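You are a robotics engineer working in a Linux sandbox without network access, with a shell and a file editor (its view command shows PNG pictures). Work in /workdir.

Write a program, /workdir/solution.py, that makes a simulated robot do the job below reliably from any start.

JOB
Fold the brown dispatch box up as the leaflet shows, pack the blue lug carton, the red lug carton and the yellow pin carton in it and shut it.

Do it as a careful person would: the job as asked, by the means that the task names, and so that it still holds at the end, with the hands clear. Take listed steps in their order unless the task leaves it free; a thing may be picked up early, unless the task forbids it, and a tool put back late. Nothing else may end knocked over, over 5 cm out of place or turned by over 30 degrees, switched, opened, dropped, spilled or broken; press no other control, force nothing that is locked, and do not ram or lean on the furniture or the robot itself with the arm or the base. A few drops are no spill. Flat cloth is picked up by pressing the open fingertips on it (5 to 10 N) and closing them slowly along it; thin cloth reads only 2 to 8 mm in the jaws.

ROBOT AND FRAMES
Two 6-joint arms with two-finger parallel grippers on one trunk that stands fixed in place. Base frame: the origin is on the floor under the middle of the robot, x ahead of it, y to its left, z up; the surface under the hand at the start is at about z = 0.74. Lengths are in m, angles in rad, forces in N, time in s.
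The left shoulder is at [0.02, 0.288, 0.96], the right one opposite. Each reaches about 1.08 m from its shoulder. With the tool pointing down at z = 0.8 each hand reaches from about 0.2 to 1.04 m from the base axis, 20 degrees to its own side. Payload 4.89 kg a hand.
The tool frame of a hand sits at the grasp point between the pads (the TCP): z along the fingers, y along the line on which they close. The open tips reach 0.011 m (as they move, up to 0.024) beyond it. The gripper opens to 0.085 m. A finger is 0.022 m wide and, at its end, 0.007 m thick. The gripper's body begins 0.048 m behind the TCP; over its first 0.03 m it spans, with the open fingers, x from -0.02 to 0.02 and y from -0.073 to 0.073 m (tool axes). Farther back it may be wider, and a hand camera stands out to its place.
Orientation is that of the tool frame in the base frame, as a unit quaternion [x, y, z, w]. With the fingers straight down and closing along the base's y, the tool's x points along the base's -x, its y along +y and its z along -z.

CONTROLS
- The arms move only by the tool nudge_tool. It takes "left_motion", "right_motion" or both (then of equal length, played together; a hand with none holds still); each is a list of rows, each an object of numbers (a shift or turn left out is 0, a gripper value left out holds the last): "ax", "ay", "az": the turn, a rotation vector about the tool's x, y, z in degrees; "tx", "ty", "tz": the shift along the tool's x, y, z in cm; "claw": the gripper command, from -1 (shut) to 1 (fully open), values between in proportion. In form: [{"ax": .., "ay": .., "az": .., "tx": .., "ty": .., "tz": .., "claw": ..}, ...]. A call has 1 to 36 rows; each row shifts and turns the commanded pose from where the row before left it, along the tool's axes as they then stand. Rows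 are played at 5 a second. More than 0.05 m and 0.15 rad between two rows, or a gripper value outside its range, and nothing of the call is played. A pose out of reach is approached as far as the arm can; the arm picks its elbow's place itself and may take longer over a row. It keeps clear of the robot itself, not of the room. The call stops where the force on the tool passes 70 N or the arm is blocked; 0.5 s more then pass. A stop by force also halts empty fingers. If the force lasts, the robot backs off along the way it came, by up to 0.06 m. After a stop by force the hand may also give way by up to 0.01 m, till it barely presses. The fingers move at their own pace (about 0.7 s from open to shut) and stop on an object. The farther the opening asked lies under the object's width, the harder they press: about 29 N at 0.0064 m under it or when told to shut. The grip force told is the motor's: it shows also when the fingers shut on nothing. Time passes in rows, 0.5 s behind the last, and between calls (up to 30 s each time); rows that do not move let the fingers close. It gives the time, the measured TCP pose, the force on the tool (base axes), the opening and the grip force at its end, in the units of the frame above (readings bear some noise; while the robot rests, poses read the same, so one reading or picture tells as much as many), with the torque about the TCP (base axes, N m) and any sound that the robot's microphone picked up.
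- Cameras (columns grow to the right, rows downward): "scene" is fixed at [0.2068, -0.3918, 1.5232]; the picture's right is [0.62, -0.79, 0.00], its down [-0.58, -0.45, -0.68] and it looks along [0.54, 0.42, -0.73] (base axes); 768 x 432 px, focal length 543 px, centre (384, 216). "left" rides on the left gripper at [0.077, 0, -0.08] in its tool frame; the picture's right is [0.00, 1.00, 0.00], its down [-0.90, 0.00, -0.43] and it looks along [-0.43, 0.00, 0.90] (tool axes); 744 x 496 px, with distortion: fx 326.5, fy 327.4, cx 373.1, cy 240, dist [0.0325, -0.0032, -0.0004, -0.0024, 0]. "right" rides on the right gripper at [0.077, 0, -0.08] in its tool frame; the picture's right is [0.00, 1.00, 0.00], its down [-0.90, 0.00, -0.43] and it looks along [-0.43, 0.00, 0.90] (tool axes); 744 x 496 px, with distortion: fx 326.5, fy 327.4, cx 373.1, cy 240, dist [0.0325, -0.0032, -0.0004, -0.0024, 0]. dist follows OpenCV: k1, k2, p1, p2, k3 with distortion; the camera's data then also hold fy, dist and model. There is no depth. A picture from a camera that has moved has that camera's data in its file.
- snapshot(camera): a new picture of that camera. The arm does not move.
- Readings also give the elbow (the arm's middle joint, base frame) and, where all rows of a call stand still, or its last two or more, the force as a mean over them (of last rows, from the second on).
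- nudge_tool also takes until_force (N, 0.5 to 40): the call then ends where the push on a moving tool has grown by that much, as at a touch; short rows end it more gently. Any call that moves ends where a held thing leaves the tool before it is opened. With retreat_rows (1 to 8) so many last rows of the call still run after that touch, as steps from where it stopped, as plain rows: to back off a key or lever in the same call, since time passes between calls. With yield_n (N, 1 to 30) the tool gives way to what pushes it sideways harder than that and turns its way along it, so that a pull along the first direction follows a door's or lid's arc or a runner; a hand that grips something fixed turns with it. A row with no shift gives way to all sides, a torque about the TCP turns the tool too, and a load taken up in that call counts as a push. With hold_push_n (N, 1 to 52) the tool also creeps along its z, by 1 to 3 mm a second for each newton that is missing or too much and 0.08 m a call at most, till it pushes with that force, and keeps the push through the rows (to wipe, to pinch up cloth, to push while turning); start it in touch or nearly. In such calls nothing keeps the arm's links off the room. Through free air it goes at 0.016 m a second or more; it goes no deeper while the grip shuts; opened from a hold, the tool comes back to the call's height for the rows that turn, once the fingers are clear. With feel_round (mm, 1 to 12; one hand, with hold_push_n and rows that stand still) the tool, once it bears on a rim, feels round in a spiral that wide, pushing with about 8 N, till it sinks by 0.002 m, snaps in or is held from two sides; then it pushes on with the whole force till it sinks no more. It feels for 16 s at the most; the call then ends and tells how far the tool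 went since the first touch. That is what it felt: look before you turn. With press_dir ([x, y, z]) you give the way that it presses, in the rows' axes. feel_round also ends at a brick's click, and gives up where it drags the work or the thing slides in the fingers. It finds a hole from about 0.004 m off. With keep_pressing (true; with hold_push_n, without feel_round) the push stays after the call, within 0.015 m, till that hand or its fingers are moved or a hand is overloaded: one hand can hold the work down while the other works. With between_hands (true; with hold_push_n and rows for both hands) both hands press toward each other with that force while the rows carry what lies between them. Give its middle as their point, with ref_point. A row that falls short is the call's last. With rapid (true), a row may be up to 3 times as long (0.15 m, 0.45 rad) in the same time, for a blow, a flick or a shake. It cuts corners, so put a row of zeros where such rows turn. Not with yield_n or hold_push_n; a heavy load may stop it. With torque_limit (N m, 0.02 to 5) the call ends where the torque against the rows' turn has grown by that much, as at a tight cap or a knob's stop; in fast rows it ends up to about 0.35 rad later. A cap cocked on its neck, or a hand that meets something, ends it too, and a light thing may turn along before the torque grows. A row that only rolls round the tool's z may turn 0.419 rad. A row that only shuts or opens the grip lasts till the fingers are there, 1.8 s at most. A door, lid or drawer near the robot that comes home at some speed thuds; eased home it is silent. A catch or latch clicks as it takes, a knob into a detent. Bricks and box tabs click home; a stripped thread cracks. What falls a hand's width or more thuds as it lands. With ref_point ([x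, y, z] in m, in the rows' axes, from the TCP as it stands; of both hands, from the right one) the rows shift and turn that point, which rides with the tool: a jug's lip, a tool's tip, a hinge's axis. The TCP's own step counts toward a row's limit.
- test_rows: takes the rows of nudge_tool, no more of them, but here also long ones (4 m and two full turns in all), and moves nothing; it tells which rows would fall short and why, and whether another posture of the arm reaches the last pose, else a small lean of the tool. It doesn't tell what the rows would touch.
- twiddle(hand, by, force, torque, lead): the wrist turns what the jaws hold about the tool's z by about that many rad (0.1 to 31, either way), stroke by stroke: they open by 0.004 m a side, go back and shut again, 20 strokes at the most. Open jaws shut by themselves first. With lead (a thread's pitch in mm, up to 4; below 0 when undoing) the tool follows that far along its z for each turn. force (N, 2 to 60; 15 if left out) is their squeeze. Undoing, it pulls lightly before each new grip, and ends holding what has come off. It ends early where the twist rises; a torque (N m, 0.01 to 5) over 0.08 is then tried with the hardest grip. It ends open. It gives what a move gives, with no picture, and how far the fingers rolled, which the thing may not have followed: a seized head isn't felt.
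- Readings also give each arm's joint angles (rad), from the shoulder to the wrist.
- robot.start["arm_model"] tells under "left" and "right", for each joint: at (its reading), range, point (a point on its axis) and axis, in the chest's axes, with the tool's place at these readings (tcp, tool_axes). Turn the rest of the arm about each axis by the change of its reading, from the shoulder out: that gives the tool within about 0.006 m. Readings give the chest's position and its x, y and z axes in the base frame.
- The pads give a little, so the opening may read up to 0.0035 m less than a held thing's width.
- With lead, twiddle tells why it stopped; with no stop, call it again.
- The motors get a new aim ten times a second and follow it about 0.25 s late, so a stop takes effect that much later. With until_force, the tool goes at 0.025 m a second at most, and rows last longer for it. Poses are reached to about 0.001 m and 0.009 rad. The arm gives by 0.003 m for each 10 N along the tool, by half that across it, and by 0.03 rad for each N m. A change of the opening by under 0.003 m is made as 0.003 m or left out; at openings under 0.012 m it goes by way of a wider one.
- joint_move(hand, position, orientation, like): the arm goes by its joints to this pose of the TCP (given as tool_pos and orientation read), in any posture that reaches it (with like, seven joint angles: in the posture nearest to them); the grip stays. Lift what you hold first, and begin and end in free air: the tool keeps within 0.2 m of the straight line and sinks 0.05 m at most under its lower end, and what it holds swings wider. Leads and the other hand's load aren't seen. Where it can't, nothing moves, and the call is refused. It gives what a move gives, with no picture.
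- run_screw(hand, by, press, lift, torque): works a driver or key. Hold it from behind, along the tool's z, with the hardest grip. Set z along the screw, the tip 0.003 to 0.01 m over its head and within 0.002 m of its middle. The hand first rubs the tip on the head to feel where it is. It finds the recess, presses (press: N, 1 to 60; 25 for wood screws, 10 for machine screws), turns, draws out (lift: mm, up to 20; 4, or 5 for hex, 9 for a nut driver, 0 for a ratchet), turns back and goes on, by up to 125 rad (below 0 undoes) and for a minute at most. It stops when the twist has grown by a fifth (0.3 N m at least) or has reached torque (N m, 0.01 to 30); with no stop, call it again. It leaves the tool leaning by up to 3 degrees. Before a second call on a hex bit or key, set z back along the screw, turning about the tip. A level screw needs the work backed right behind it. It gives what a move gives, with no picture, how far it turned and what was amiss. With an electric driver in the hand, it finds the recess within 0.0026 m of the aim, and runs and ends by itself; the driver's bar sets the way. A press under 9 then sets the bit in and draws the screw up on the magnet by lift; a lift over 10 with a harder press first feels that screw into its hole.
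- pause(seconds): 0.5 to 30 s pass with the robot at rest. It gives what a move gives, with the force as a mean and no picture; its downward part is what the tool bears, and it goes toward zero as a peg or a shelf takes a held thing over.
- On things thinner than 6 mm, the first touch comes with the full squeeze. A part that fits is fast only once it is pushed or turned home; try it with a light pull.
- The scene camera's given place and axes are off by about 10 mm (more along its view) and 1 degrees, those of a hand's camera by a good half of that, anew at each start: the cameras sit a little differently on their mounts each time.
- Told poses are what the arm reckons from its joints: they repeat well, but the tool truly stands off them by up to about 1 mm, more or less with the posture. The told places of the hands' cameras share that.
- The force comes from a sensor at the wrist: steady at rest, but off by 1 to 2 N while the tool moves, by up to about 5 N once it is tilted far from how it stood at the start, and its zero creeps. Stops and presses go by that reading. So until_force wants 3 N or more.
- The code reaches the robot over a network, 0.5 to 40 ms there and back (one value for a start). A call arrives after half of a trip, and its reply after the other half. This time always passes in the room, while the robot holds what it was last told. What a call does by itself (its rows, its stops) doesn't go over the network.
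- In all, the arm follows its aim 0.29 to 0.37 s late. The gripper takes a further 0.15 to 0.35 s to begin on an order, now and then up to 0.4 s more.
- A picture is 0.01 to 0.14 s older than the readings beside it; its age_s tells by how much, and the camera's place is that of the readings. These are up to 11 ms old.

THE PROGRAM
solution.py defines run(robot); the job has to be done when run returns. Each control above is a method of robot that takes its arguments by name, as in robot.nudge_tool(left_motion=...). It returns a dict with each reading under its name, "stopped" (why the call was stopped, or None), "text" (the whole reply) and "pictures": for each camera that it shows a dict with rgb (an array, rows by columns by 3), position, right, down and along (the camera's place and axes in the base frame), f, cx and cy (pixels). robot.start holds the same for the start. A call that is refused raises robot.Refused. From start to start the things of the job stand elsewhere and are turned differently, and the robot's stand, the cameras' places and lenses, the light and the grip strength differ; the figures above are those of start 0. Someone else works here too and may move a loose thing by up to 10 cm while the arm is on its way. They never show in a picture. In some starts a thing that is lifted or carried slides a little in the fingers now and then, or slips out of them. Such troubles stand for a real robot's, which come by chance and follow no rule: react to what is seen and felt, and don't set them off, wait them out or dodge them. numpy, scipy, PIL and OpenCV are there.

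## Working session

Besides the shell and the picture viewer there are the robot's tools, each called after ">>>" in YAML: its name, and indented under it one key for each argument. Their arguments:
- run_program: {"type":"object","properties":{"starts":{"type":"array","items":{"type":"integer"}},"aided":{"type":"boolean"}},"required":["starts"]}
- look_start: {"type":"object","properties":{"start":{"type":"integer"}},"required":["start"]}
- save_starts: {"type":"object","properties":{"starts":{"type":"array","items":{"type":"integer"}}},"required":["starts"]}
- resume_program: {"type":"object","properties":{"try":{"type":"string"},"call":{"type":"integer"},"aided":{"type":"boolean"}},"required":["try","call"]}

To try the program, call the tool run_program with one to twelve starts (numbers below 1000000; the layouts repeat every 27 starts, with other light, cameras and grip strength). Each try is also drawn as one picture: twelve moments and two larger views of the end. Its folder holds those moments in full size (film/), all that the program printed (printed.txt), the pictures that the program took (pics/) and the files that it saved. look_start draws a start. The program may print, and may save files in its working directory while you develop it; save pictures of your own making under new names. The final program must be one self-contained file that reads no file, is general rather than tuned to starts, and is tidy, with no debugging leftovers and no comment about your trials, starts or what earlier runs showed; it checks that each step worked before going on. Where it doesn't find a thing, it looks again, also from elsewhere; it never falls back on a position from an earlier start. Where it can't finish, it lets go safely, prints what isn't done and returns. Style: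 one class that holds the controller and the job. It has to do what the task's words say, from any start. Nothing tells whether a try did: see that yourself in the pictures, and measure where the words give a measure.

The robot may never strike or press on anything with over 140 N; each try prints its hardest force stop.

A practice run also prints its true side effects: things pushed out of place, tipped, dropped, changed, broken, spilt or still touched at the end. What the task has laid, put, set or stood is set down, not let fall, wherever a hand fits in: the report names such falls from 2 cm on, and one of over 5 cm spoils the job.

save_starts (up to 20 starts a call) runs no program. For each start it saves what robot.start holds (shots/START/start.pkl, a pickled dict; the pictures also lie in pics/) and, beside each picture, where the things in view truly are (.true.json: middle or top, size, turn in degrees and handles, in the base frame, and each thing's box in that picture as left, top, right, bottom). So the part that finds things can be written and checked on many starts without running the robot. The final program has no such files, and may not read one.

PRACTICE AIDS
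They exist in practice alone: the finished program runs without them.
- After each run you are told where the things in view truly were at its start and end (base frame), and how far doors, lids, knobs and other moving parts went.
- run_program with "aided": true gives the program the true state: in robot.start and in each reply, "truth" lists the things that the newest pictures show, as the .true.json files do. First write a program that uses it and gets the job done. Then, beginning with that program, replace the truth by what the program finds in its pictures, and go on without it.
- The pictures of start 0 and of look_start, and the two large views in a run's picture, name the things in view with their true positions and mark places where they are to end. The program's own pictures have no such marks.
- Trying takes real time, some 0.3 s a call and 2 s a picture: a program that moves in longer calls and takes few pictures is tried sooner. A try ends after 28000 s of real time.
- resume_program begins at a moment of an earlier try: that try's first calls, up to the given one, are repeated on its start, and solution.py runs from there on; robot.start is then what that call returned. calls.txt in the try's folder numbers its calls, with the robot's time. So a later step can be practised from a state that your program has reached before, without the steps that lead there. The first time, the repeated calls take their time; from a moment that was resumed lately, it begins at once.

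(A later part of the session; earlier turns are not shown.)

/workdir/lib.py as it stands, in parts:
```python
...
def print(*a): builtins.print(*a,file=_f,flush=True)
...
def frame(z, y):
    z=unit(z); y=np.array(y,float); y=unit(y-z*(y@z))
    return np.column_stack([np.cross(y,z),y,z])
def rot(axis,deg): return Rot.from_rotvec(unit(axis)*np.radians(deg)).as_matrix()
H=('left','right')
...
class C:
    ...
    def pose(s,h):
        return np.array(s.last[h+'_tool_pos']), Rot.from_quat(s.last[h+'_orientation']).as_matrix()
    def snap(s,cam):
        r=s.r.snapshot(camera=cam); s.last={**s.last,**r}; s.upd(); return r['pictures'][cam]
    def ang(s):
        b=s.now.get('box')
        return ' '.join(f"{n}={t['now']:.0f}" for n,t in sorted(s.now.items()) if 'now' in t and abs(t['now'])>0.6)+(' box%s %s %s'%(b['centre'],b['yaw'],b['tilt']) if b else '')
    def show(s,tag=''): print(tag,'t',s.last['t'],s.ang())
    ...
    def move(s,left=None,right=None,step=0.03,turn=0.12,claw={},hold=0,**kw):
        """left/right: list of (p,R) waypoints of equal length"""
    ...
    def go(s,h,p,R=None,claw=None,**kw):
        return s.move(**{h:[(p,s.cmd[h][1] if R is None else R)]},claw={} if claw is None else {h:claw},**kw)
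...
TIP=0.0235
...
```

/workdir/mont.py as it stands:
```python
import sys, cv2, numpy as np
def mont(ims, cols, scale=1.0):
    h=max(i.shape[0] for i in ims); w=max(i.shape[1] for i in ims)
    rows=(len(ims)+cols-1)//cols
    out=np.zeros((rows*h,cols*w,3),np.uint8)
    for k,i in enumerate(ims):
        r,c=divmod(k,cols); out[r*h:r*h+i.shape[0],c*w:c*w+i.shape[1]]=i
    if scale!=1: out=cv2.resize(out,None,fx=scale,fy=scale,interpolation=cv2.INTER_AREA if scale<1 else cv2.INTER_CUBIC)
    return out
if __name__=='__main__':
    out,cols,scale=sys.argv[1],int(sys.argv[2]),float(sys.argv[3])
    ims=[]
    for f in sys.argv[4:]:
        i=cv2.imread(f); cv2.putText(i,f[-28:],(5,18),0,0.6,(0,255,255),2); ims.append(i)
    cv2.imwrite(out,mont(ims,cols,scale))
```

```bash
cd /workdir; ./lg
```

```text
/workdir/runs/011_start3
130 l 90.7 p [713.2  14.6 770.3] e [0.1 0.6 0.3] F [1.0, 2.6, 1.0] oF [-2.1, -3.9, 33.2] LBE=-1 LFE=-1 LS=129 box[0.713, -0.071, 0.741] -89.0 0
held l 111.2 p [713.2  14.6 770.2] e [0.1 0.6 0.2] F [1.1, 3.1, 0.9] oF [-1.9, -3.5, 33.0] LBE=-1 LFE=-1 LS=129 box[0.713, -0.071, 0.741] -89.0 0
free t 115.1 LBE=-1 LFE=-1 LS=73 box[0.713, -0.071, 0.741] -89.0 0
150 l 118.9 p [713.5   8.3 764.1] e [0.4 2.6 3.3] F [-0.4, 9.5, 6.4] oF [-1.5, -3.6, 33.4] LBE=-16 LFE=-16 LS=142 box[0.713, -0.071, 0.741] -89.0 0
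free t 123.2 LBE=-4 LFE=-4 LS=78 box[0.713, -0.071, 0.741] -89.0 0
160 l 127.2 p [713.2   6.4 761.3] e [0.2 3.6 6.1] F [-3.6, 11.7, 13.3] oF [-0.3, -3.2, 34.2] LBE=-31 LFE=-31 LS=148 box[0.713, -0.071, 0.741] -89.0 0
free t 131.8 LBE=-15 LFE=-15 LS=82 box[0.713, -0.071, 0.741] -89.0 0
170 l 136.0 p [713.2   2.8 755.1] e [0.1 2.  5.9] F [-3.3, 8.1, 12.2] oF [-0.2, -3.4, 33.5] LBE=-71 LFE=-71 LS=159 box[0.713, -0.071, 0.741] -89.0 0
free t 140.9 LBE=-34 LFE=-34 LS=87 box[0.713, -0.071, 0.741] -89.0 0
180 l 145.3 p [713.5   3.  753.5] e [ 0.4  3.  10.5] F [-6.4, 11.3, 22.3] oF [0.5, -2.8, 33.4] LBE=-79 LFE=-79 LS=161 box[0.714, -0.071, 0.741] -89.0 0
free t 150.3 LBE=-39 LFE=-39 LS=91 box[0.714, -0.071, 0.741] -89.0 0
```

```bash
cd /workdir; cat > cam.py <<'E'
import numpy as np, cv2, json, pickle
def load(path):
    c=json.load(open(path.replace('.png','.json'))); c={k:(np.array(v) if isinstance(v,list) else v) for k,v in c.items()}
    c['rgb']=cv2.imread(path)[:,:,::-1].copy(); return c
def project(c,P):
    d=np.asarray(P,float)-c['position']; z=d@c['along']; x=d@c['right']/z; y=d@c['down']/z
    if 'dist' in c:
        k1,k2,p1,p2,k3=c['dist']; r=x*x+y*y; g=1+r*(k1+r*(k2+r*k3))
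        x,y=x*g+2*p1*x*y+p2*(r+2*x*x), y*g+p1*(r+2*y*y)+2*p2*x*y
    return np.stack([c['cx']+c['f']*x,c['cy']+c.get('fy',c['f'])*y],-1)
def ortho(c,x0,x1,y0,y1,z,res):
    X,Y=np.meshgrid(np.arange(x1,x0,-res),np.arange(y1,y0,-res),indexing='ij')
    uv=project(c,np.stack([X,Y,X*0+z],-1)).astype(np.float32)
    return cv2.remap(c['rgb'],uv[...,0],uv[...,1],cv2.INTER_CUBIC)
E
python3 - <<'E'
from cam import *
from mont import mont
out=[]
for f,(u0,u1) in (('runs/003_start3/pics/008_left.png',(-0.19,0.02)),('runs/003_start3/pics/019_left.png',(0.09,0.31))):
    c=load(f); res=0.0003; X0,Y0=0.712,-0.073
    o=ortho(c,X0+u0,X0+u1,Y0-0.16,Y0+0.16,0.743,res)[:,:,::-1].copy()
    for u in np.arange(np.ceil(u0*50)/50,u1,0.02):
        r=int(round((u1-u)/res)); cv2.line(o,(0,r),(o.shape[1],r),(0,255,255),1); cv2.putText(o,'%d'%round(u*1000),(0,r),0,0.5,(255,255,255),1)
    for v in np.arange(-0.14,0.15,0.02):
        r=int(round((0.16-v)/res)); cv2.line(o,(r,0),(r,o.shape[0]),(0,255,255),1); cv2.putText(o,'%d'%round(v*1000),(r,12),0,0.5,(255,255,255),1)
    out.append(o)
cv2.imwrite('v/a.png',mont(out[::-1],1))
# table edge
for s in range(27):
    res=[]
    for h in ('left','right'):
        c=load(f'shots/{s}/pics/000_{h}.png'); y=c['position'][1]
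        o=ortho(c,0.3,0.75,y-0.3,y+0.3,0.74,0.002).astype(float)
        g=(o[...,1]-o[...,2])/(o.sum(-1)+1)
        m=(g>0.05)&(o[...,1]>o[...,0]*1.15)
        for j in range(0,300,5):
            k=np.nonzero(np.convolve(m[:,j],np.ones(3),'same')==3)[0]
            if len(k): res.append((y+0.3-j*0.002,0.75-k[0]*0.002+0.002))
    r=np.array(res); best=None
    for i in range(300):
        a,b=r[np.random.choice(len(r),2,False)]
        if abs(a[0]-b[0])<0.2: continue
        k=(a[1]-b[1])/(a[0]-b[0]); n=(abs(a[1]+k*(r[:,0]-a[0])-r[:,1])<0.004).sum()
        if best is None or n>best[0]: best=(n,a[1]-k*a[0],np.degrees(np.arctan(k)))
    b=[t for t in json.load(open(f'shots/{s}/pics/000_left.true.json'))['things']+json.load(open(f'shots/{s}/pics/000_right.true.json'))['things'] if t['name']=='brown dispatch box'][0]
    print(s,best[0],'edge x %.3f ang %.1f'%best[1:],'box gap %.3f'%(b['centre'][0]-best[1]-np.tan(np.radians(best[2]))*b['centre'][1]),b['yaw']+90,end=' | ')
E
```

```text
0 76 edge x 0.539 ang -1.0 box gap 0.180 -18.0 | Traceback (most recent call last):
  File "<stdin>", line 26, in <module>
  File "numpy/random/mtrand.pyx", line 964, in numpy.random.mtrand.RandomState.choice
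ValueError: a must be greater than 0 unless no samples are taken
```

View /workdir/v/a.png

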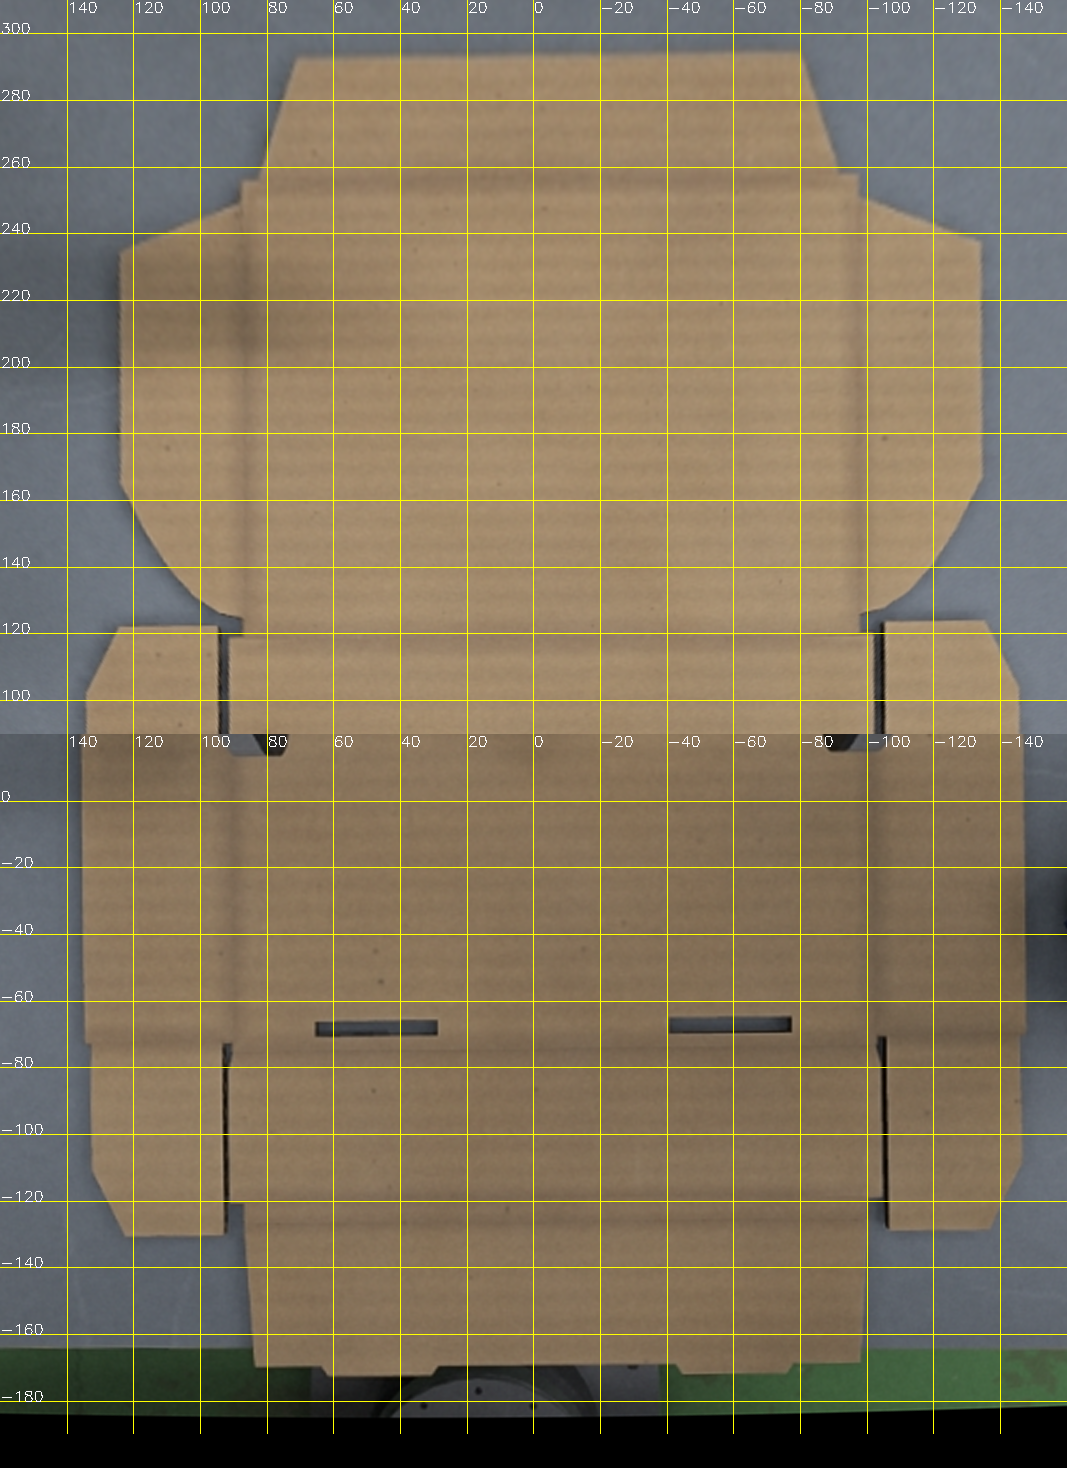

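```bash
cd /workdir; python3 - <<'E'
from cam import *
from mont import mont
out=[]
for s in range(27):
    o=np.zeros((225,400,3),np.uint8)
    oo=[]
    for h in ('left','right'):
        c=load(f'shots/{s}/pics/000_{h}.png')
        oo.append(ortho(c,0.3,1.2,-0.8,0.8,0.74,0.004)[:,:,::-1].copy())
    k=int((0.8-(pickle.load(open(f'shots/{s}/start.pkl','rb'))['left_tool_pos'][1]-0.27))/0.004)
    o[:,:k]=oo[0][:,:k]; o[:,k:]=oo[1][:,k:]
    for x in (0.4,0.5,0.6): r=int((1.2-x)/0.004); o[r,::4]=(0,255,255)
    cv2.putText(o,str(s),(5,20),0,0.7,(0,0,255),2)
    out.append(o)
cv2.imwrite('v/a.png',mont(out,5))
E
```

```text
(no output)
```

View /workdir/v/a.png

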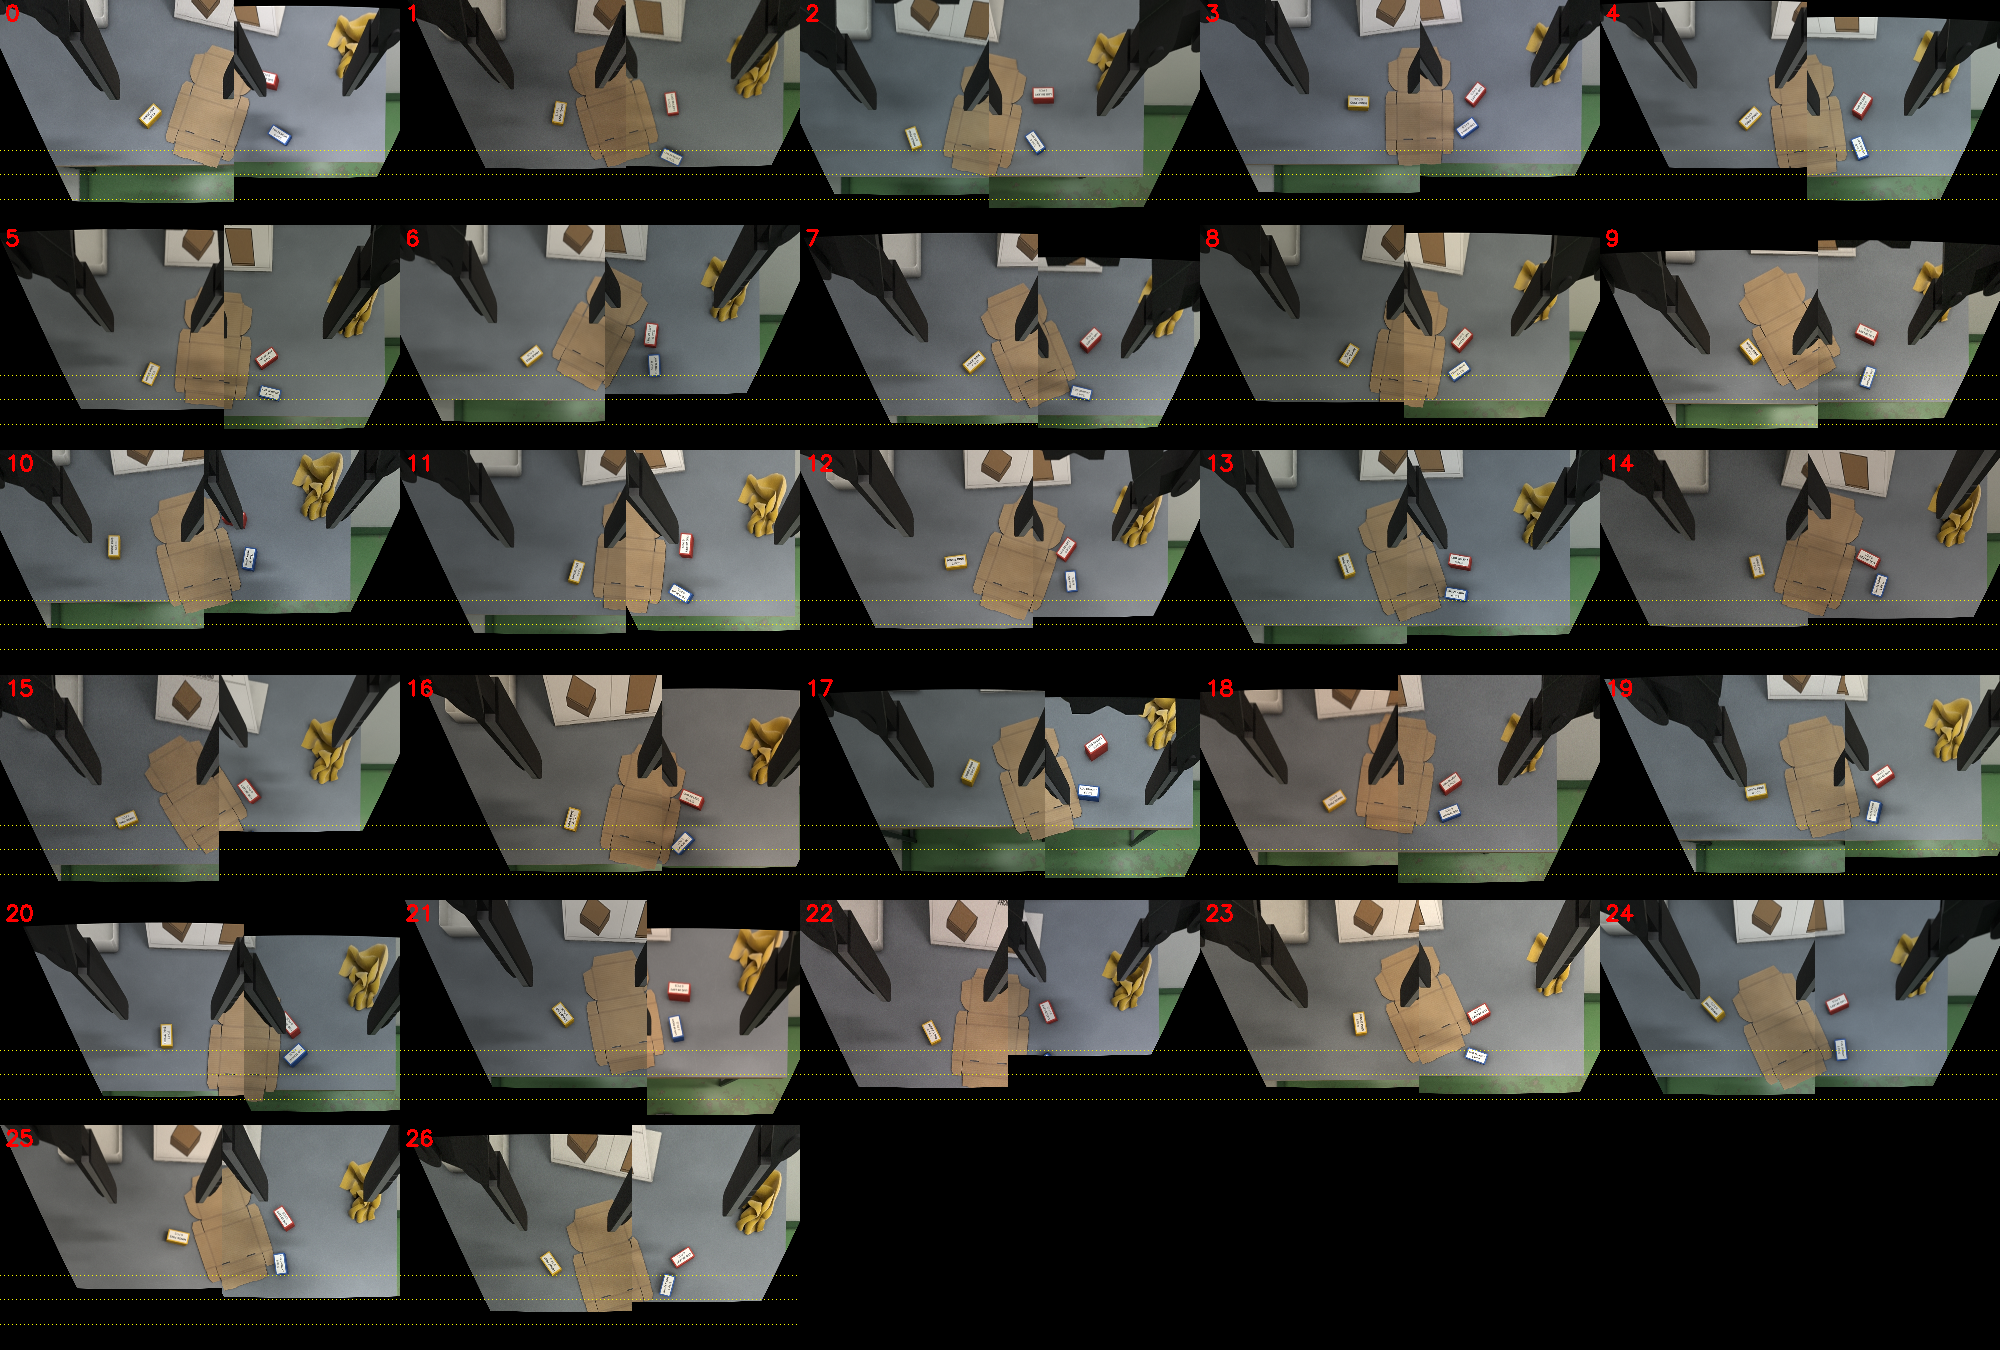

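```bash
cd /workdir; cat > dev.py <<'E'
from numpy import sin,cos,radians as rad
A=np.array
UP=A([0,0,1.])
class D(C):
    def locate(s):
        b=s.T['box']; ax=None
        if 'LS' in s.now and 'RS' in s.now: pass
        s.O=A([b['centre'][0],b['centre'][1],0.74]); s.B=rot(UP,b['yaw']+90)
    def W(s,p,R): # box mm -> world tcp pose
        R=s.B@R; return (s.O+s.B@A(p,float)/1000-R[:,2]*TIP,R)
    def loc(s,h):
        p,R=s.pose(h); return s.B.T@(p+R[:,2]*TIP-s.O)*1000, s.B.T@R
    def st(s,h,tag=''):
        o=H[h=='left']
        print(tag,h[0],s.last['t'],'p',np.round(s.loc(h)[0],1),'e',np.round((s.pose(h)[0]-s.cmd[h][0])*1000,1),'F',s.last[h+'_force'],'oF',s.last[o+'_force'][2],s.ang())
    def path(s,h,pts,R=None,claw=None,**kw):
        w=[s.W(*(p if R is None else (p,R))) for p in pts]
        return s.move(**{h:w},claw={} if claw is None else {h:claw},**kw)
    def tool(s,h,out=0,back=0,x=None):
        """tool leaning outward / toward robot; camera on the outer side"""
        g=1 if h=='left' else -1
        x=A([0,g,0.]) if x is None else A(x,float)
        return rot([1,0,0],-g*out)@rot([0,1,0],-back)@frame(-UP,np.cross(-UP,x))
    def hold(s,h,u,v,out,depth=14):
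        R=s.tool(h,out); z=3+11*sin(rad(out))
        s.path(h,[(u,v,90),(u,v,z+3)],R,claw=-1)
        s.path(h,[(u,v,z-depth)],R,step=0.005); s.st(h,'hold')
    def up(s,h,z=100):
        p,R=s.cmd[h]; p=p.copy(); p[2]=0.74+z/1000+TIP; s.go(h,p,R)
    def park(s,h,v=170,u=0):
        g=1 if h=='left' else -1
        s.up(h); s.path(h,[(u,g*v,110)],s.tool(h),claw=-1)
    def side(s,h,u=0,peak=146):
        g=1 if h=='left' else -1; o=H[h=='left']; R=s.tool(h)
        s.path(h,[(u,g*158,90),(u,g*158,10)],R,claw=-1)
        s.hold(o,u,-g*40,15,depth=17)
        def arc(th,pre,dz=-1): return (u,g*(96.5+11+(45-pre)*cos(rad(th))),(45-pre)*sin(rad(th))+dz)
        s.path(h,[arc(0,-5),arc(0,9)],R,step=0.004); s.st(h,'pre')
        s.path(h,[arc(a,9,0) for a in (15,30,45)],R); s.st(h,'45')
        s.path(h,[arc(45,-10),arc(20,-10,-5),arc(0,-5,1)],R); s.st(h,'free')
        def P(th,r=36):
            t=rad(th)
            if th<=90: return (u,g*(96.5+45*cos(t)+1.5*sin(t)+10),min(0.5*th,25))
            return (u,g*(96.5+r*cos(t)+1.5*sin(t)+11),1.5+r*sin(t)-1.5*cos(t))
        s.path(h,[P(a) for a in list(range(10,peak,10))+[peak]],R,step=0.008,hold=2); s.st(h,'peak')
        s.path(h,[A(P(a))+[0,g*4,2] for a in (130,110,90,70)]+[(u,g*135,30),(u,g*135,90)],R,step=0.012); s.st(h,'rest')
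    def ear(s,h,end,sig=78,peak=160):
        g=1 if h=='left' else -1; R=s.tool(h); z=20
        hv=96.5+z/np.tan(rad(sig))
        def P(e,gap=0,r=38):
            d=A([end*cos(rad(e)),-g*sin(rad(e))]); m=A([end*sin(rad(e)),g*cos(rad(e))])
            c=A([end*71,g*hv])+r*d+(1.5+gap)*m+np.clip(4*m,-1,1)*[8,11]
            return (c[0],c[1],z)
        s.path(h,[A(P(0,10))+[0,0,60],P(0,10)],R)
        s.path(h,[P(e) for e in list(range(0,peak,15))+[peak]],R,step=0.012,hold=1); s.st(h,'ear peak')
        s.path(h,[P(e,3) for e in (140,120,100,80,65)]+[A(P(65,3))+[0,0,60]],R); s.st(h,'ear rest')
E
cat > e5.py <<'E'
def run(robot):
    c=D(robot); c.locate()
    c.park('right'); c.park('left'); c.snap('left')
    c.side('left'); c.park('left'); c.park('right');c.snap('right')
    c.side('right',u=35); c.park('right'); c.park('left'); c.snap('left'); c.locate()
    c.hold('right',0,-40,25,8)
    c.ear('left',-1); c.ear('left',1); c.park('left'); c.park('right'); c.snap('right')
    c.hold('left',0,40,25,8)
    c.ear('right',-1); c.ear('right',1); c.park('right'); c.park('left'); c.snap('right'); c.show(); c.snap('left'); c.show()
E
cat > mk.sh <<'E'
cat lib.py dev.py $1 > solution.py
E
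sh mk.sh e5.py
```

```text
(no output)
```

>>> run_program:
  starts: [3]
  aided: true

```text
start 3: the program ran to its end; ended at 112 s after 58 calls; force stops 0; side effects: none; picture: runs/012_start3/film.png
truly, at the start (base frame, m): brown dispatch box middle [0.712, -0.073, 0.741], turned -90.0 degrees; blue lug carton middle [0.682, -0.273, 0.752], turned 37.0 degrees; brown dispatch box inside top [0.713, -0.073, 0.743], turned -90.0 degrees; red lug carton middle [0.811, -0.304, 0.752], turned 52.0 degrees; yellow pin carton middle [0.78, 0.176, 0.752], turned -3.0 degrees; brown dispatch box right front ear middle [0.613, -0.193, 0.741], turned to -0.0 degrees (shut 90.0, open 0.0); brown dispatch box right side middle [0.713, -0.193, 0.741], turned to 0.0 degrees (shut 90.0, open 0.0); brown dispatch box left front ear middle [0.612, 0.045, 0.741], turned to -0.0 degrees (shut 90.0, open 0.0); brown dispatch box right back ear middle [0.809, -0.192, 0.741], turned to 0.0 degrees (shut 90.0, open 0.0); brown dispatch box left side middle [0.711, 0.046, 0.741], turned to 0.0 degrees (shut 90.0, open 0.0); brown dispatch box front wall middle [0.615, -0.074, 0.741], turned to -0.0 degrees (shut 90.0, open 0.0); brown dispatch box wall top middle [0.589, -0.074, 0.741], turned to -0.0 degrees (shut 90.0, open 0.0); brown dispatch box inner wall middle [0.564, -0.075, 0.741], turned to -0.0 degrees (shut 90.0, open 0.0); brown dispatch box left back ear middle [0.807, 0.046, 0.741], turned to 0.0 degrees (shut 90.0, open 0.0); brown dispatch box right lid wing middle [0.904, -0.181, 0.741], turned to 0.0 degrees (shut 90.0, open 0.0); brown dispatch box back wall middle [0.808, -0.073, 0.741], turned to -0.0 degrees (shut 90.0, open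 0.0)
truly, at the end (base frame, m): brown dispatch box middle [0.714, -0.073, 0.742], turned -90.0 degrees; blue lug carton middle [0.619, -0.279, 0.752], turned 38.0 degrees; brown dispatch box inside top [0.716, -0.073, 0.743], turned -90.0 degrees; red lug carton middle [0.811, -0.304, 0.752], turned 52.0 degrees; yellow pin carton middle [0.78, 0.176, 0.752], turned -3.0 degrees; brown dispatch box right side middle [0.715, -0.183, 0.76], turned to 52.6 degrees (shut 90.0, open 0.0); brown dispatch box left side middle [0.713, 0.037, 0.76], turned to 54.2 degrees (shut 90.0, open 0.0); brown dispatch box right front ear middle [0.638, -0.162, 0.776], turned to 77.7 degrees (shut 90.0, open 0.0); brown dispatch box left front ear middle [0.64, 0.013, 0.776], turned to 83.4 degrees (shut 90.0, open 0.0); brown dispatch box left back ear middle [0.81, 0.038, 0.759], turned to -1.4 degrees (shut 90.0, open 0.0); brown dispatch box right back ear middle [0.811, -0.183, 0.759], turned to -1.4 degrees (shut 90.0, open 0.0); brown dispatch box front wall middle [0.617, -0.074, 0.742], turned to 0.2 degrees (shut 90.0, open 0.0); brown dispatch box back wall middle [0.811, -0.072, 0.742], turned to 0.0 degrees (shut 90.0, open 0.0); brown dispatch box left lid wing middle [0.905, 0.037, 0.742], turned to 0.0 degrees (shut 90.0, open 0.0); brown dispatch box right lid wing middle [0.906, -0.181, 0.742], turned to 0.0 degrees (shut 90.0, open 0.0); brown dispatch box wall top middle [0.592, -0.074, 0.742], turned to -0.0 degrees (shut 90.0, open 0.0)
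truly, parts that move: brown dispatch box right front ear turns from 90 (shut) to 0 (open) degrees: -0 at the start, -11.3 to 152.1 on the way, 77.7 at the end; brown dispatch box right side turns from 90 (shut) to 0 (open) degrees: 0 at the start, 0 to 140.2 on the way, 52.6 at the end; brown dispatch box left front ear turns from 90 (shut) to 0 (open) degrees: -0 at the start, -7.8 to 157.5 on the way, 83.4 at the end; brown dispatch box right back ear turns from 90 (shut) to 0 (open) degrees: 0 at the start, -11.3 to 0 on the way, -1.4 at the end; brown dispatch box left side turns from 90 (shut) to 0 (open) degrees: 0 at the start, 0 to 138.6 on the way, 54.2 at the end; brown dispatch box front wall turns from 90 (shut) to 0 (open) degrees: -0 at the start, -0 to 0.2 on the way, 0.2 at the end; brown dispatch box wall top turns from 90 (shut) to 0 (open) degrees: -0 at the start, -0 to -0 on the way, -0 at the end; brown dispatch box inner wall turns from 90 (shut) to 0 (open) degrees: -0 at the start, -0 to -0 on the way, -0 at the end
```

```bash
cd /workdir; ./lg
```

```text
/workdir/runs/012_start3
hold r 16.1 p [ -0.8 -39.8   5. ] e [-0.9  0.2 16.2] F [-10.0, -1.7, 35.7] oF -0.2  box[0.712, -0.073, 0.741] -90.0 0
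pre l 18.1 p [  0.2 151.6   0.1] e [0.2 7.7 1.1] F [-2.4, 16.9, 4.2] oF 35.6  box[0.712, -0.073, 0.741] -90.0 0
45 l 19.4 p [  0.4 141.1  29.6] e [0.4 7.7 4.1] F [-3.0, 19.7, 9.0] oF 35.3 LS=41 box[0.712, -0.074, 0.741] -90.0 0
free l 21.4 p [  0.7 158.3   0.9] e [ 0.7  0.8 -0.1] F [-0.5, 0.0, -0.3] oF 35.9 LS=15 box[0.712, -0.074, 0.741] -90.0 0
peak l 25.7 p [ 0.8 81.4 25.3] e [0.8 2.9 2.4] F [-1.6, 6.3, 5.5] oF 35.6 LBE=-8 LFE=-8 LS=139 box[0.712, -0.074, 0.741] -90.0 0
rest l 29.1 p [  0.6 136.2  89.4] e [ 0.6  1.2 -0.6] F [0.0, -0.4, -0.7] oF 35.6 LBE=-1 LFE=-1 LS=71 box[0.712, -0.074, 0.741] -90.0 0
hold l 40.2 p [36.1 41.3  5.2] e [ 1.   1.2 16.4] F [-8.7, 3.2, 30.2] oF 0.6 LBE=-1 LFE=-1 LS=71 box[0.713, -0.074, 0.741] -90.0 0
pre r 42.2 p [  34.7 -153.     0.2] e [-0.4 -9.   1.2] F [-1.1, -24.5, 3.0] oF 30.0 LBE=-1 LFE=-1 LS=71 box[0.713, -0.073, 0.741] -90.0 0
45 r 43.5 p [  34.7 -140.3   31.3] e [-0.4 -6.9  5.8] F [-2.0, -20.0, 12.8] oF 29.0 LBE=-1 LFE=-1 LS=71 RS=44 box[0.713, -0.073, 0.741] -90.0 0
free r 45.6 p [  35.  -157.1    1.3] e [-0.1  0.4  0.3] F [0.7, 0.2, 1.3] oF 30.0 LBE=-1 LFE=-1 LS=71 RS=17 box[0.713, -0.073, 0.741] -90.0 0
peak r 49.8 p [ 35.4 -80.7  25.1] e [ 0.3 -2.   2.2] F [-1.0, -9.1, 4.9] oF 29.6 LBE=-1 LFE=-1 LS=71 RBE=-11 RFE=-11 RS=140 box[0.713, -0.073, 0.741] -90.0 0
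rest r 53.2 p [  35.1 -134.6   89.5] e [ 0.   0.4 -0.5] F [0.8, 0.5, 0.7] oF 29.3 LBE=-1 LFE=-1 LS=71 RBE=-1 RFE=-1 RS=72 box[0.714, -0.073, 0.741] -90.0 0
hold r 62.5 p [ -0.3 -40.4   7. ] e [-0.3 -0.4  7.4] F [-3.9, -0.4, 18.7] oF -0.5 LBE=-1 LFE=-1 LS=71 RBE=-1 RFE=-1 RS=72 box[0.714, -0.073, 0.741] -90.0 0
ear peak l 69.2 p [-43.7  77.3  19.8] e [ 0.   2.  -0.2] F [-0.6, -1.4, 0.3] oF 19.5 LBE=-1 LFE=158 LS=63 RBE=-1 RFE=-1 RS=72 box[0.714, -0.073, 0.741] -90.0 0
ear rest l 71.3 p [-99.1  81.3  78.7] e [-0.1  2.1 -1.3] F [-0.1, -0.2, -0.9] oF 18.7 LBE=-1 LFE=84 LS=63 RBE=-1 RFE=-1 RS=72 box[0.714, -0.073, 0.741] -90.0 0
ear peak l 77.7 p [43.7 77.2 19.1] e [-0.2  1.9 -0.9] F [0.1, -0.6, -0.5] oF 19.2 LBE=-1 LFE=83 LS=54 RBE=-1 RFE=-1 RS=72 box[0.714, -0.073, 0.741] -89.0 0
ear rest l 79.8 p [99.7 80.9 79. ] e [ 0.5  1.7 -1. ] F [0.0, 0.1, -1.2] oF 18.5 LBE=-1 LFE=83 LS=54 RBE=-1 RFE=-1 RS=72 box[0.714, -0.073, 0.741] -89.0 0
hold l 88.9 p [ 0.2 42.   7.1] e [0.3 2.1 7.5] F [-4.3, 1.1, 18.3] oF 0.6 LBE=-1 LFE=83 LS=54 RBE=-1 RFE=-1 RS=72 box[0.714, -0.073, 0.741] -89.0 0
ear peak r 94.8 p [-44.7 -75.9  20. ] e [-0.8 -0.6  0. ] F [0.2, 1.5, 1.4] oF 18.1 LBE=-1 LFE=83 LS=54 RBE=-1 RFE=152 RS=65 box[0.714, -0.073, 0.741] -89.0 0
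ear rest r 97.6 p [-99.8 -79.7  79.6] e [-0.7 -0.5 -0.4] F [1.3, -0.5, 0.2] oF 18.0 LBE=-1 LFE=83 LS=54 RBE=-1 RFE=78 RS=65 box[0.714, -0.073, 0.741] -89.0 0
ear peak r 104.1 p [ 43.4 -75.3  19.3] e [-0.4  0.  -0.7] F [0.2, -0.1, 0.9] oF 17.7 LBE=-1 LFE=83 LS=54 RBE=-1 RFE=78 RS=53 box[0.714, -0.073, 0.741] -90.0 0
ear rest r 106.1 p [ 98.8 -79.6  78.9] e [-0.3 -0.4 -1.1] F [0.7, 0.4, 0.6] oF 15.9 LBE=-1 LFE=83 LS=54 RBE=-1 RFE=78 RS=53 box[0.714, -0.073, 0.741] -90.0 0
 t 111.7 LBE=-1 LFE=83 LS=54 RBE=-1 RFE=78 RS=53 box[0.714, -0.073, 0.742] -90.0 0
 t 111.7 LBE=-1 LFE=83 LS=54 RBE=-1 RFE=78 RS=53 box[0.714, -0.073, 0.742] -90.0 0
```

```bash
cd /workdir; cat >> dev.py <<'E'
    def grip(s,h,mm,hold=3):
        s.move(**{h:[]},claw={h:max(-1,mm/42.5-1)},hold=hold)
    def ear2(s,h,end,sig=85,peak=150):
        g=1 if h=='left' else -1
        er=A([0,g*cos(rad(sig)),sin(rad(sig))]); n=A([0,-g*sin(rad(sig)),cos(rad(sig))])
        def P(e,lift=0):
            d=cos(rad(e))*A([end,0,0])+sin(rad(e))*n
            return (A([end*71,g*96.5,1.5])+(20+lift)*er+36*d, frame(-er,np.cross(-er,-d)))
        s.path(h,[P(-5,60),P(-5)],claw=40/42.5-1); s.grip(h,0); s.st(h,'pinch %.4f'%s.last[h+'_opening'])
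        s.path(h,[P(e) for e in list(range(0,peak,8))+[peak]],turn=0.145,hold=1); s.st(h,'ear peak')
        s.path(h,[P(e) for e in range(peak,84,-8)],turn=0.145); s.grip(h,25)
        s.path(h,[P(86,70)]); s.st(h,'ear rest')
        s.path(h,[(P(86,70)[0],s.tool(h))])
E
cat > e5.py <<'E'
def run(robot):
    c=D(robot); c.locate()
    c.park('right'); c.park('left'); c.snap('left')
    c.side('left',peak=162); c.park('left'); c.park('right');c.snap('right')
    c.side('right',u=35,peak=162); c.park('right'); c.park('left'); c.snap('left'); c.locate()
    c.hold('right',0,-50,30,8)
    c.ear2('left',-1); c.ear2('left',1); c.park('left'); c.park('right'); c.snap('right')
    c.hold('left',0,50,30,8)
    c.ear2('right',-1); c.ear2('right',1); c.park('right'); c.park('left'); c.snap('right'); c.show(); c.snap('left'); c.show()
E
sh mk.sh e5.py
```

```text
(no output)
```

>>> run_program:
  starts: [3]
  aided: true

```text
start 3: the program ran to its end; ended at 152 s after 74 calls; force stops 0; side effects: none; picture: runs/013_start3/film.png
truly, at the start (base frame, m): brown dispatch box middle [0.712, -0.073, 0.741], turned -90.0 degrees; blue lug carton middle [0.682, -0.273, 0.752], turned 37.0 degrees; brown dispatch box inside top [0.713, -0.073, 0.743], turned -90.0 degrees; red lug carton middle [0.811, -0.304, 0.752], turned 52.0 degrees; yellow pin carton middle [0.78, 0.176, 0.752], turned -3.0 degrees; brown dispatch box right front ear middle [0.613, -0.193, 0.741], turned to -0.0 degrees (shut 90.0, open 0.0); brown dispatch box right side middle [0.713, -0.193, 0.741], turned to 0.0 degrees (shut 90.0, open 0.0); brown dispatch box left front ear middle [0.612, 0.045, 0.741], turned to -0.0 degrees (shut 90.0, open 0.0); brown dispatch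 box right back ear middle [0.809, -0.192, 0.741], turned to 0.0 degrees (shut 90.0, open 0.0); brown dispatch box left side middle [0.711, 0.046, 0.741], turned to 0.0 degrees (shut 90.0, open 0.0); brown dispatch box front wall middle [0.615, -0.074, 0.741], turned to -0.0 degrees (shut 90.0, open 0.0); brown dispatch box wall top middle [0.589, -0.074, 0.741], turned to -0.0 degrees (shut 90.0, open 0.0); brown dispatch box inner wall middle [0.564, -0.075, 0.741], turned to -0.0 degrees (shut 90.0, open 0.0); brown dispatch box left back ear middle [0.807, 0.046, 0.741], turned to 0.0 degrees (shut 90.0, open 0.0); brown dispatch box right lid wing middle [0.904, -0.181, 0.741], turned to 0.0 degrees (shut 90.0, open 0.0); brown dispatch box back wall middle [0.808, -0.073, 0.741], turned to -0.0 degrees (shut 90.0, open 0.0)
truly, at the end (base frame, m): brown dispatch box middle [0.715, -0.072, 0.742], turned -90.0 degrees; blue lug carton middle [0.682, -0.273, 0.752], turned 37.0 degrees; brown dispatch box inside top [0.716, -0.072, 0.743], turned -90.0 degrees; red lug carton middle [0.811, -0.304, 0.752], turned 52.0 degrees; yellow pin carton middle [0.78, 0.176, 0.752], turned -3.0 degrees; brown dispatch box right side middle [0.714, -0.174, 0.764], turned to 76.4 degrees (shut 90.0, open 0.0); brown dispatch box left side middle [0.716, 0.03, 0.764], turned to 76.1 degrees (shut 90.0, open 0.0); brown dispatch box right back ear middle [0.79, -0.15, 0.769], turned to 78.3 degrees (shut 90.0, open 0.0); brown dispatch box right front ear middle [0.637, -0.146, 0.77], turned to 77.6 degrees (shut 90.0, open 0.0); brown dispatch box left back ear middle [0.791, 0.005, 0.769], turned to 78.1 degrees (shut 90.0, open 0.0); brown dispatch box left front ear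 middle [0.639, 0.003, 0.77], turned to 77.9 degrees (shut 90.0, open 0.0); brown dispatch box back wall middle [0.811, -0.073, 0.742], turned to 0.0 degrees (shut 90.0, open 0.0); brown dispatch box front wall middle [0.618, -0.071, 0.742], turned to 0.0 degrees (shut 90.0, open 0.0); brown dispatch box right lid wing middle [0.905, -0.183, 0.742], turned to 0.0 degrees (shut 90.0, open 0.0); brown dispatch box left lid wing middle [0.907, 0.035, 0.742], turned to 0.0 degrees (shut 90.0, open 0.0); brown dispatch box wall top middle [0.592, -0.071, 0.742], turned to -0.0 degrees (shut 90.0, open 0.0)
truly, parts that move: brown dispatch box right front ear turns from 90 (shut) to 0 (open) degrees: -0 at the start, -31.8 to 149.5 on the way, 77.6 at the end; brown dispatch box right side turns from 90 (shut) to 0 (open) degrees: 0 at the start, 0 to 148.3 on the way, 76.4 at the end; brown dispatch box left front ear turns from 90 (shut) to 0 (open) degrees: -0 at the start, -29.9 to 150.4 on the way, 77.9 at the end; brown dispatch box right back ear turns from 90 (shut) to 0 (open) degrees: 0 at the start, -31.8 to 150.9 on the way, 78.3 at the end; brown dispatch box left side turns from 90 (shut) to 0 (open) degrees: 0 at the start, 0 to 147.8 on the way, 76.1 at the end; brown dispatch box front wall turns from 90 (shut) to 0 (open) degrees: -0 at the start, -0 to 0.1 on the way, 0 at the end; brown dispatch box wall top turns from 90 (shut) to 0 (open) degrees: -0 at the start, -0 to -0 on the way, -0 at the end; brown dispatch box inner wall turns from 90 (shut) to 0 (open) degrees: -0 at the start, -0 to -0 on the way, -0 at the end
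```

```bash
cd /workdir; ./lg | grep -E "peak|rest|pinch|>>|^ t" | sed 's/box.*//'; tail -3 runs/013*/calls.txt
```

```text
peak l 26.1 p [ 1.  77.8 20.8] e [0.9 4.  6.7] F [-4.6, 10.8, 13.8] oF 34.9 LBE=-30 LFE=-30 LS=148 
rest l 29.7 p [  0.3 136.   89.6] e [ 0.3  1.  -0.4] F [0.1, -0.1, -1.1] oF 36.1 LBE=-12 LFE=-12 LS=76 
peak r 50.8 p [ 35.2 -77.   20.7] e [ 0.2 -3.1  6.6] F [-4.7, -11.8, 15.2] oF 31.1 LBE=-12 LFE=-12 LS=76 RBE=-32 RFE=-32 RS=148 
rest r 54.2 p [  34.6 -134.8   89.8] e [-0.4  0.2 -0.2] F [0.5, 0.2, -0.4] oF 31.0 LBE=-12 LFE=-12 LS=76 RBE=-14 RFE=-14 RS=76 
pinch 0.0029 l 69.3 p [-106.6  101.4   21.3] e [0.3 0.3 0.1] F [0.4, -2.8, 0.0] oF 19.4 LBE=-12 LFE=-6 LS=84 RBE=-14 RFE=-14 RS=76 
ear peak l 74.2 p [-40.   81.   23.1] e [-0.1  0.8  0.1] F [-1.6, -3.6, 1.4] oF 19.9 LBE=-12 LFE=150 LS=84 RBE=-14 RFE=-14 RS=76 
ear rest l 81.2 p [-73.1  71.3  93.4] e [ 0.3  2.7 -0.9] F [0.3, 0.2, -1.3] oF 19.6 LBE=-12 LFE=78 LS=76 RBE=-14 RFE=-14 RS=76 
pinch 0.0032 l 88.5 p [107.2 102.5  20.4] e [ 0.2  1.3 -0.8] F [-0.3, -4.3, 0.0] oF 19.1 LBE=-5 LFE=78 LS=84 RBE=-14 RFE=-14 RS=76 
ear peak l 93.3 p [38.5 81.3 22.7] e [-1.1  1.2 -0.3] F [-4.4, -7.0, 1.6] oF 19.2 LBE=151 LFE=78 LS=84 RBE=-14 RFE=-14 RS=76 
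ear rest l 100.3 p [73.7 72.1 93.1] e [ 0.1  3.7 -1.2] F [0.0, 0.2, -1.1] oF 19.0 LBE=78 LFE=78 LS=76 RBE=-14 RFE=-14 RS=76 
pinch 0.0029 r 117.0 p [-107.3 -101.4   20.9] e [-0.5  0.  -0.3] F [0.5, 2.0, 0.6] oF 19.0 LBE=78 LFE=78 LS=76 RBE=-14 RFE=-5 RS=85 
ear peak r 121.8 p [-37.9 -80.   23.1] e [ 1.9 -0.   0.1] F [6.2, 7.0, 2.9] oF 19.0 LBE=78 LFE=78 LS=76 RBE=-14 RFE=150 RS=83 
ear rest r 128.6 p [-74.2 -69.9  93.5] e [-0.7 -1.4 -0.8] F [0.0, 0.4, -0.2] oF 18.6 LBE=78 LFE=78 LS=76 RBE=-14 RFE=78 RS=76 
pinch 0.0032 r 135.1 p [ 106.5 -103.    19.9] e [-0.4 -1.7 -1.3] F [0.9, -1.8, 1.5] oF 18.5 LBE=78 LFE=78 LS=76 RBE=-4 RFE=78 RS=85 
ear peak r 139.9 p [ 38.6 -81.7  21.9] e [-1.2 -1.5 -1.1] F [-3.5, 1.0, 2.0] oF 18.6 LBE=78 LFE=78 LS=76 RBE=151 RFE=78 RS=85 
ear rest r 145.6 p [ 73.4 -71.4  92.4] e [-0.1 -2.9 -1.9] F [0.8, 0.3, 0.4] oF 18.1 LBE=78 LFE=78 LS=76 RBE=78 RFE=78 RS=76 
 t 152.1 LBE=78 LFE=78 LS=76 RBE=78 RFE=78 RS=76 
 t 152.1 LBE=78 LFE=78 LS=76 RBE=78 RFE=78 RS=76 
72 152.1 s nudge_tool
73 152.2 s snapshot
74 152.2 s snapshot
```

```bash
cd /workdir; cat >> dev.py <<'E'
    def front(s,h,v=-10):
        g=1 if h=='left' else -1
        R=s.tool(h)  # y along u
        def P(th,pre=2,L=95):
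            t=rad(th); return (-74-(L-pre)*cos(t)-6,v,max(0,1)+L*sin(t)-5)
        s.path(h,[(-185,v,60),(-185,v,-4)],R,claw=-1)
        s.path(h,[P(0,-2),P(0,4)],R,step=0.004); s.st(h,'pre')
        s.path(h,[P(a,4) for a in (5,10,15,20,25,30)],R); s.st(h,'30')
        s.path(h,[(-74-95*cos(rad(a))-9,v,min(95*sin(rad(a))-10,70)) for a in (40,50,60,70)],R); s.st(h,'70')
        s.path(h,[(-74-70/np.tan(rad(a))-8,v,70) for a in (80,90)],R); s.st(h,'90'); s.snap('scene')
        for a in range(15,181,15):
            t=rad(a); r=36
            m=A([-cos(t),sin(t)]); d=A([sin(t),cos(t)])
            c=A([-74,47.])+r*d+1.5*m+[np.clip(4*m[0],-1,1)*5,0]
            if a>90: c=A([-67,47.])+(r-7)*d+1.5*m+[np.clip(4*m[0],-1,1)*5,0]
            s.path(h,[(c[0],v,c[1])],R,step=0.004); s.st(h,a)
            if a in (45,90,135): s.snap(H[h=='left'])
E
cat > e6.py <<'E'
def run(robot):
    c=D(robot); c.snap('left'); c.locate()
    c.hold('left',35,35,35,10); c.snap('left')
    c.front('right')
    c.up('right'); c.snap('left'); c.show(); c.snap('scene')
E
sh mk.sh e6.py
```

```text
(no output)
```

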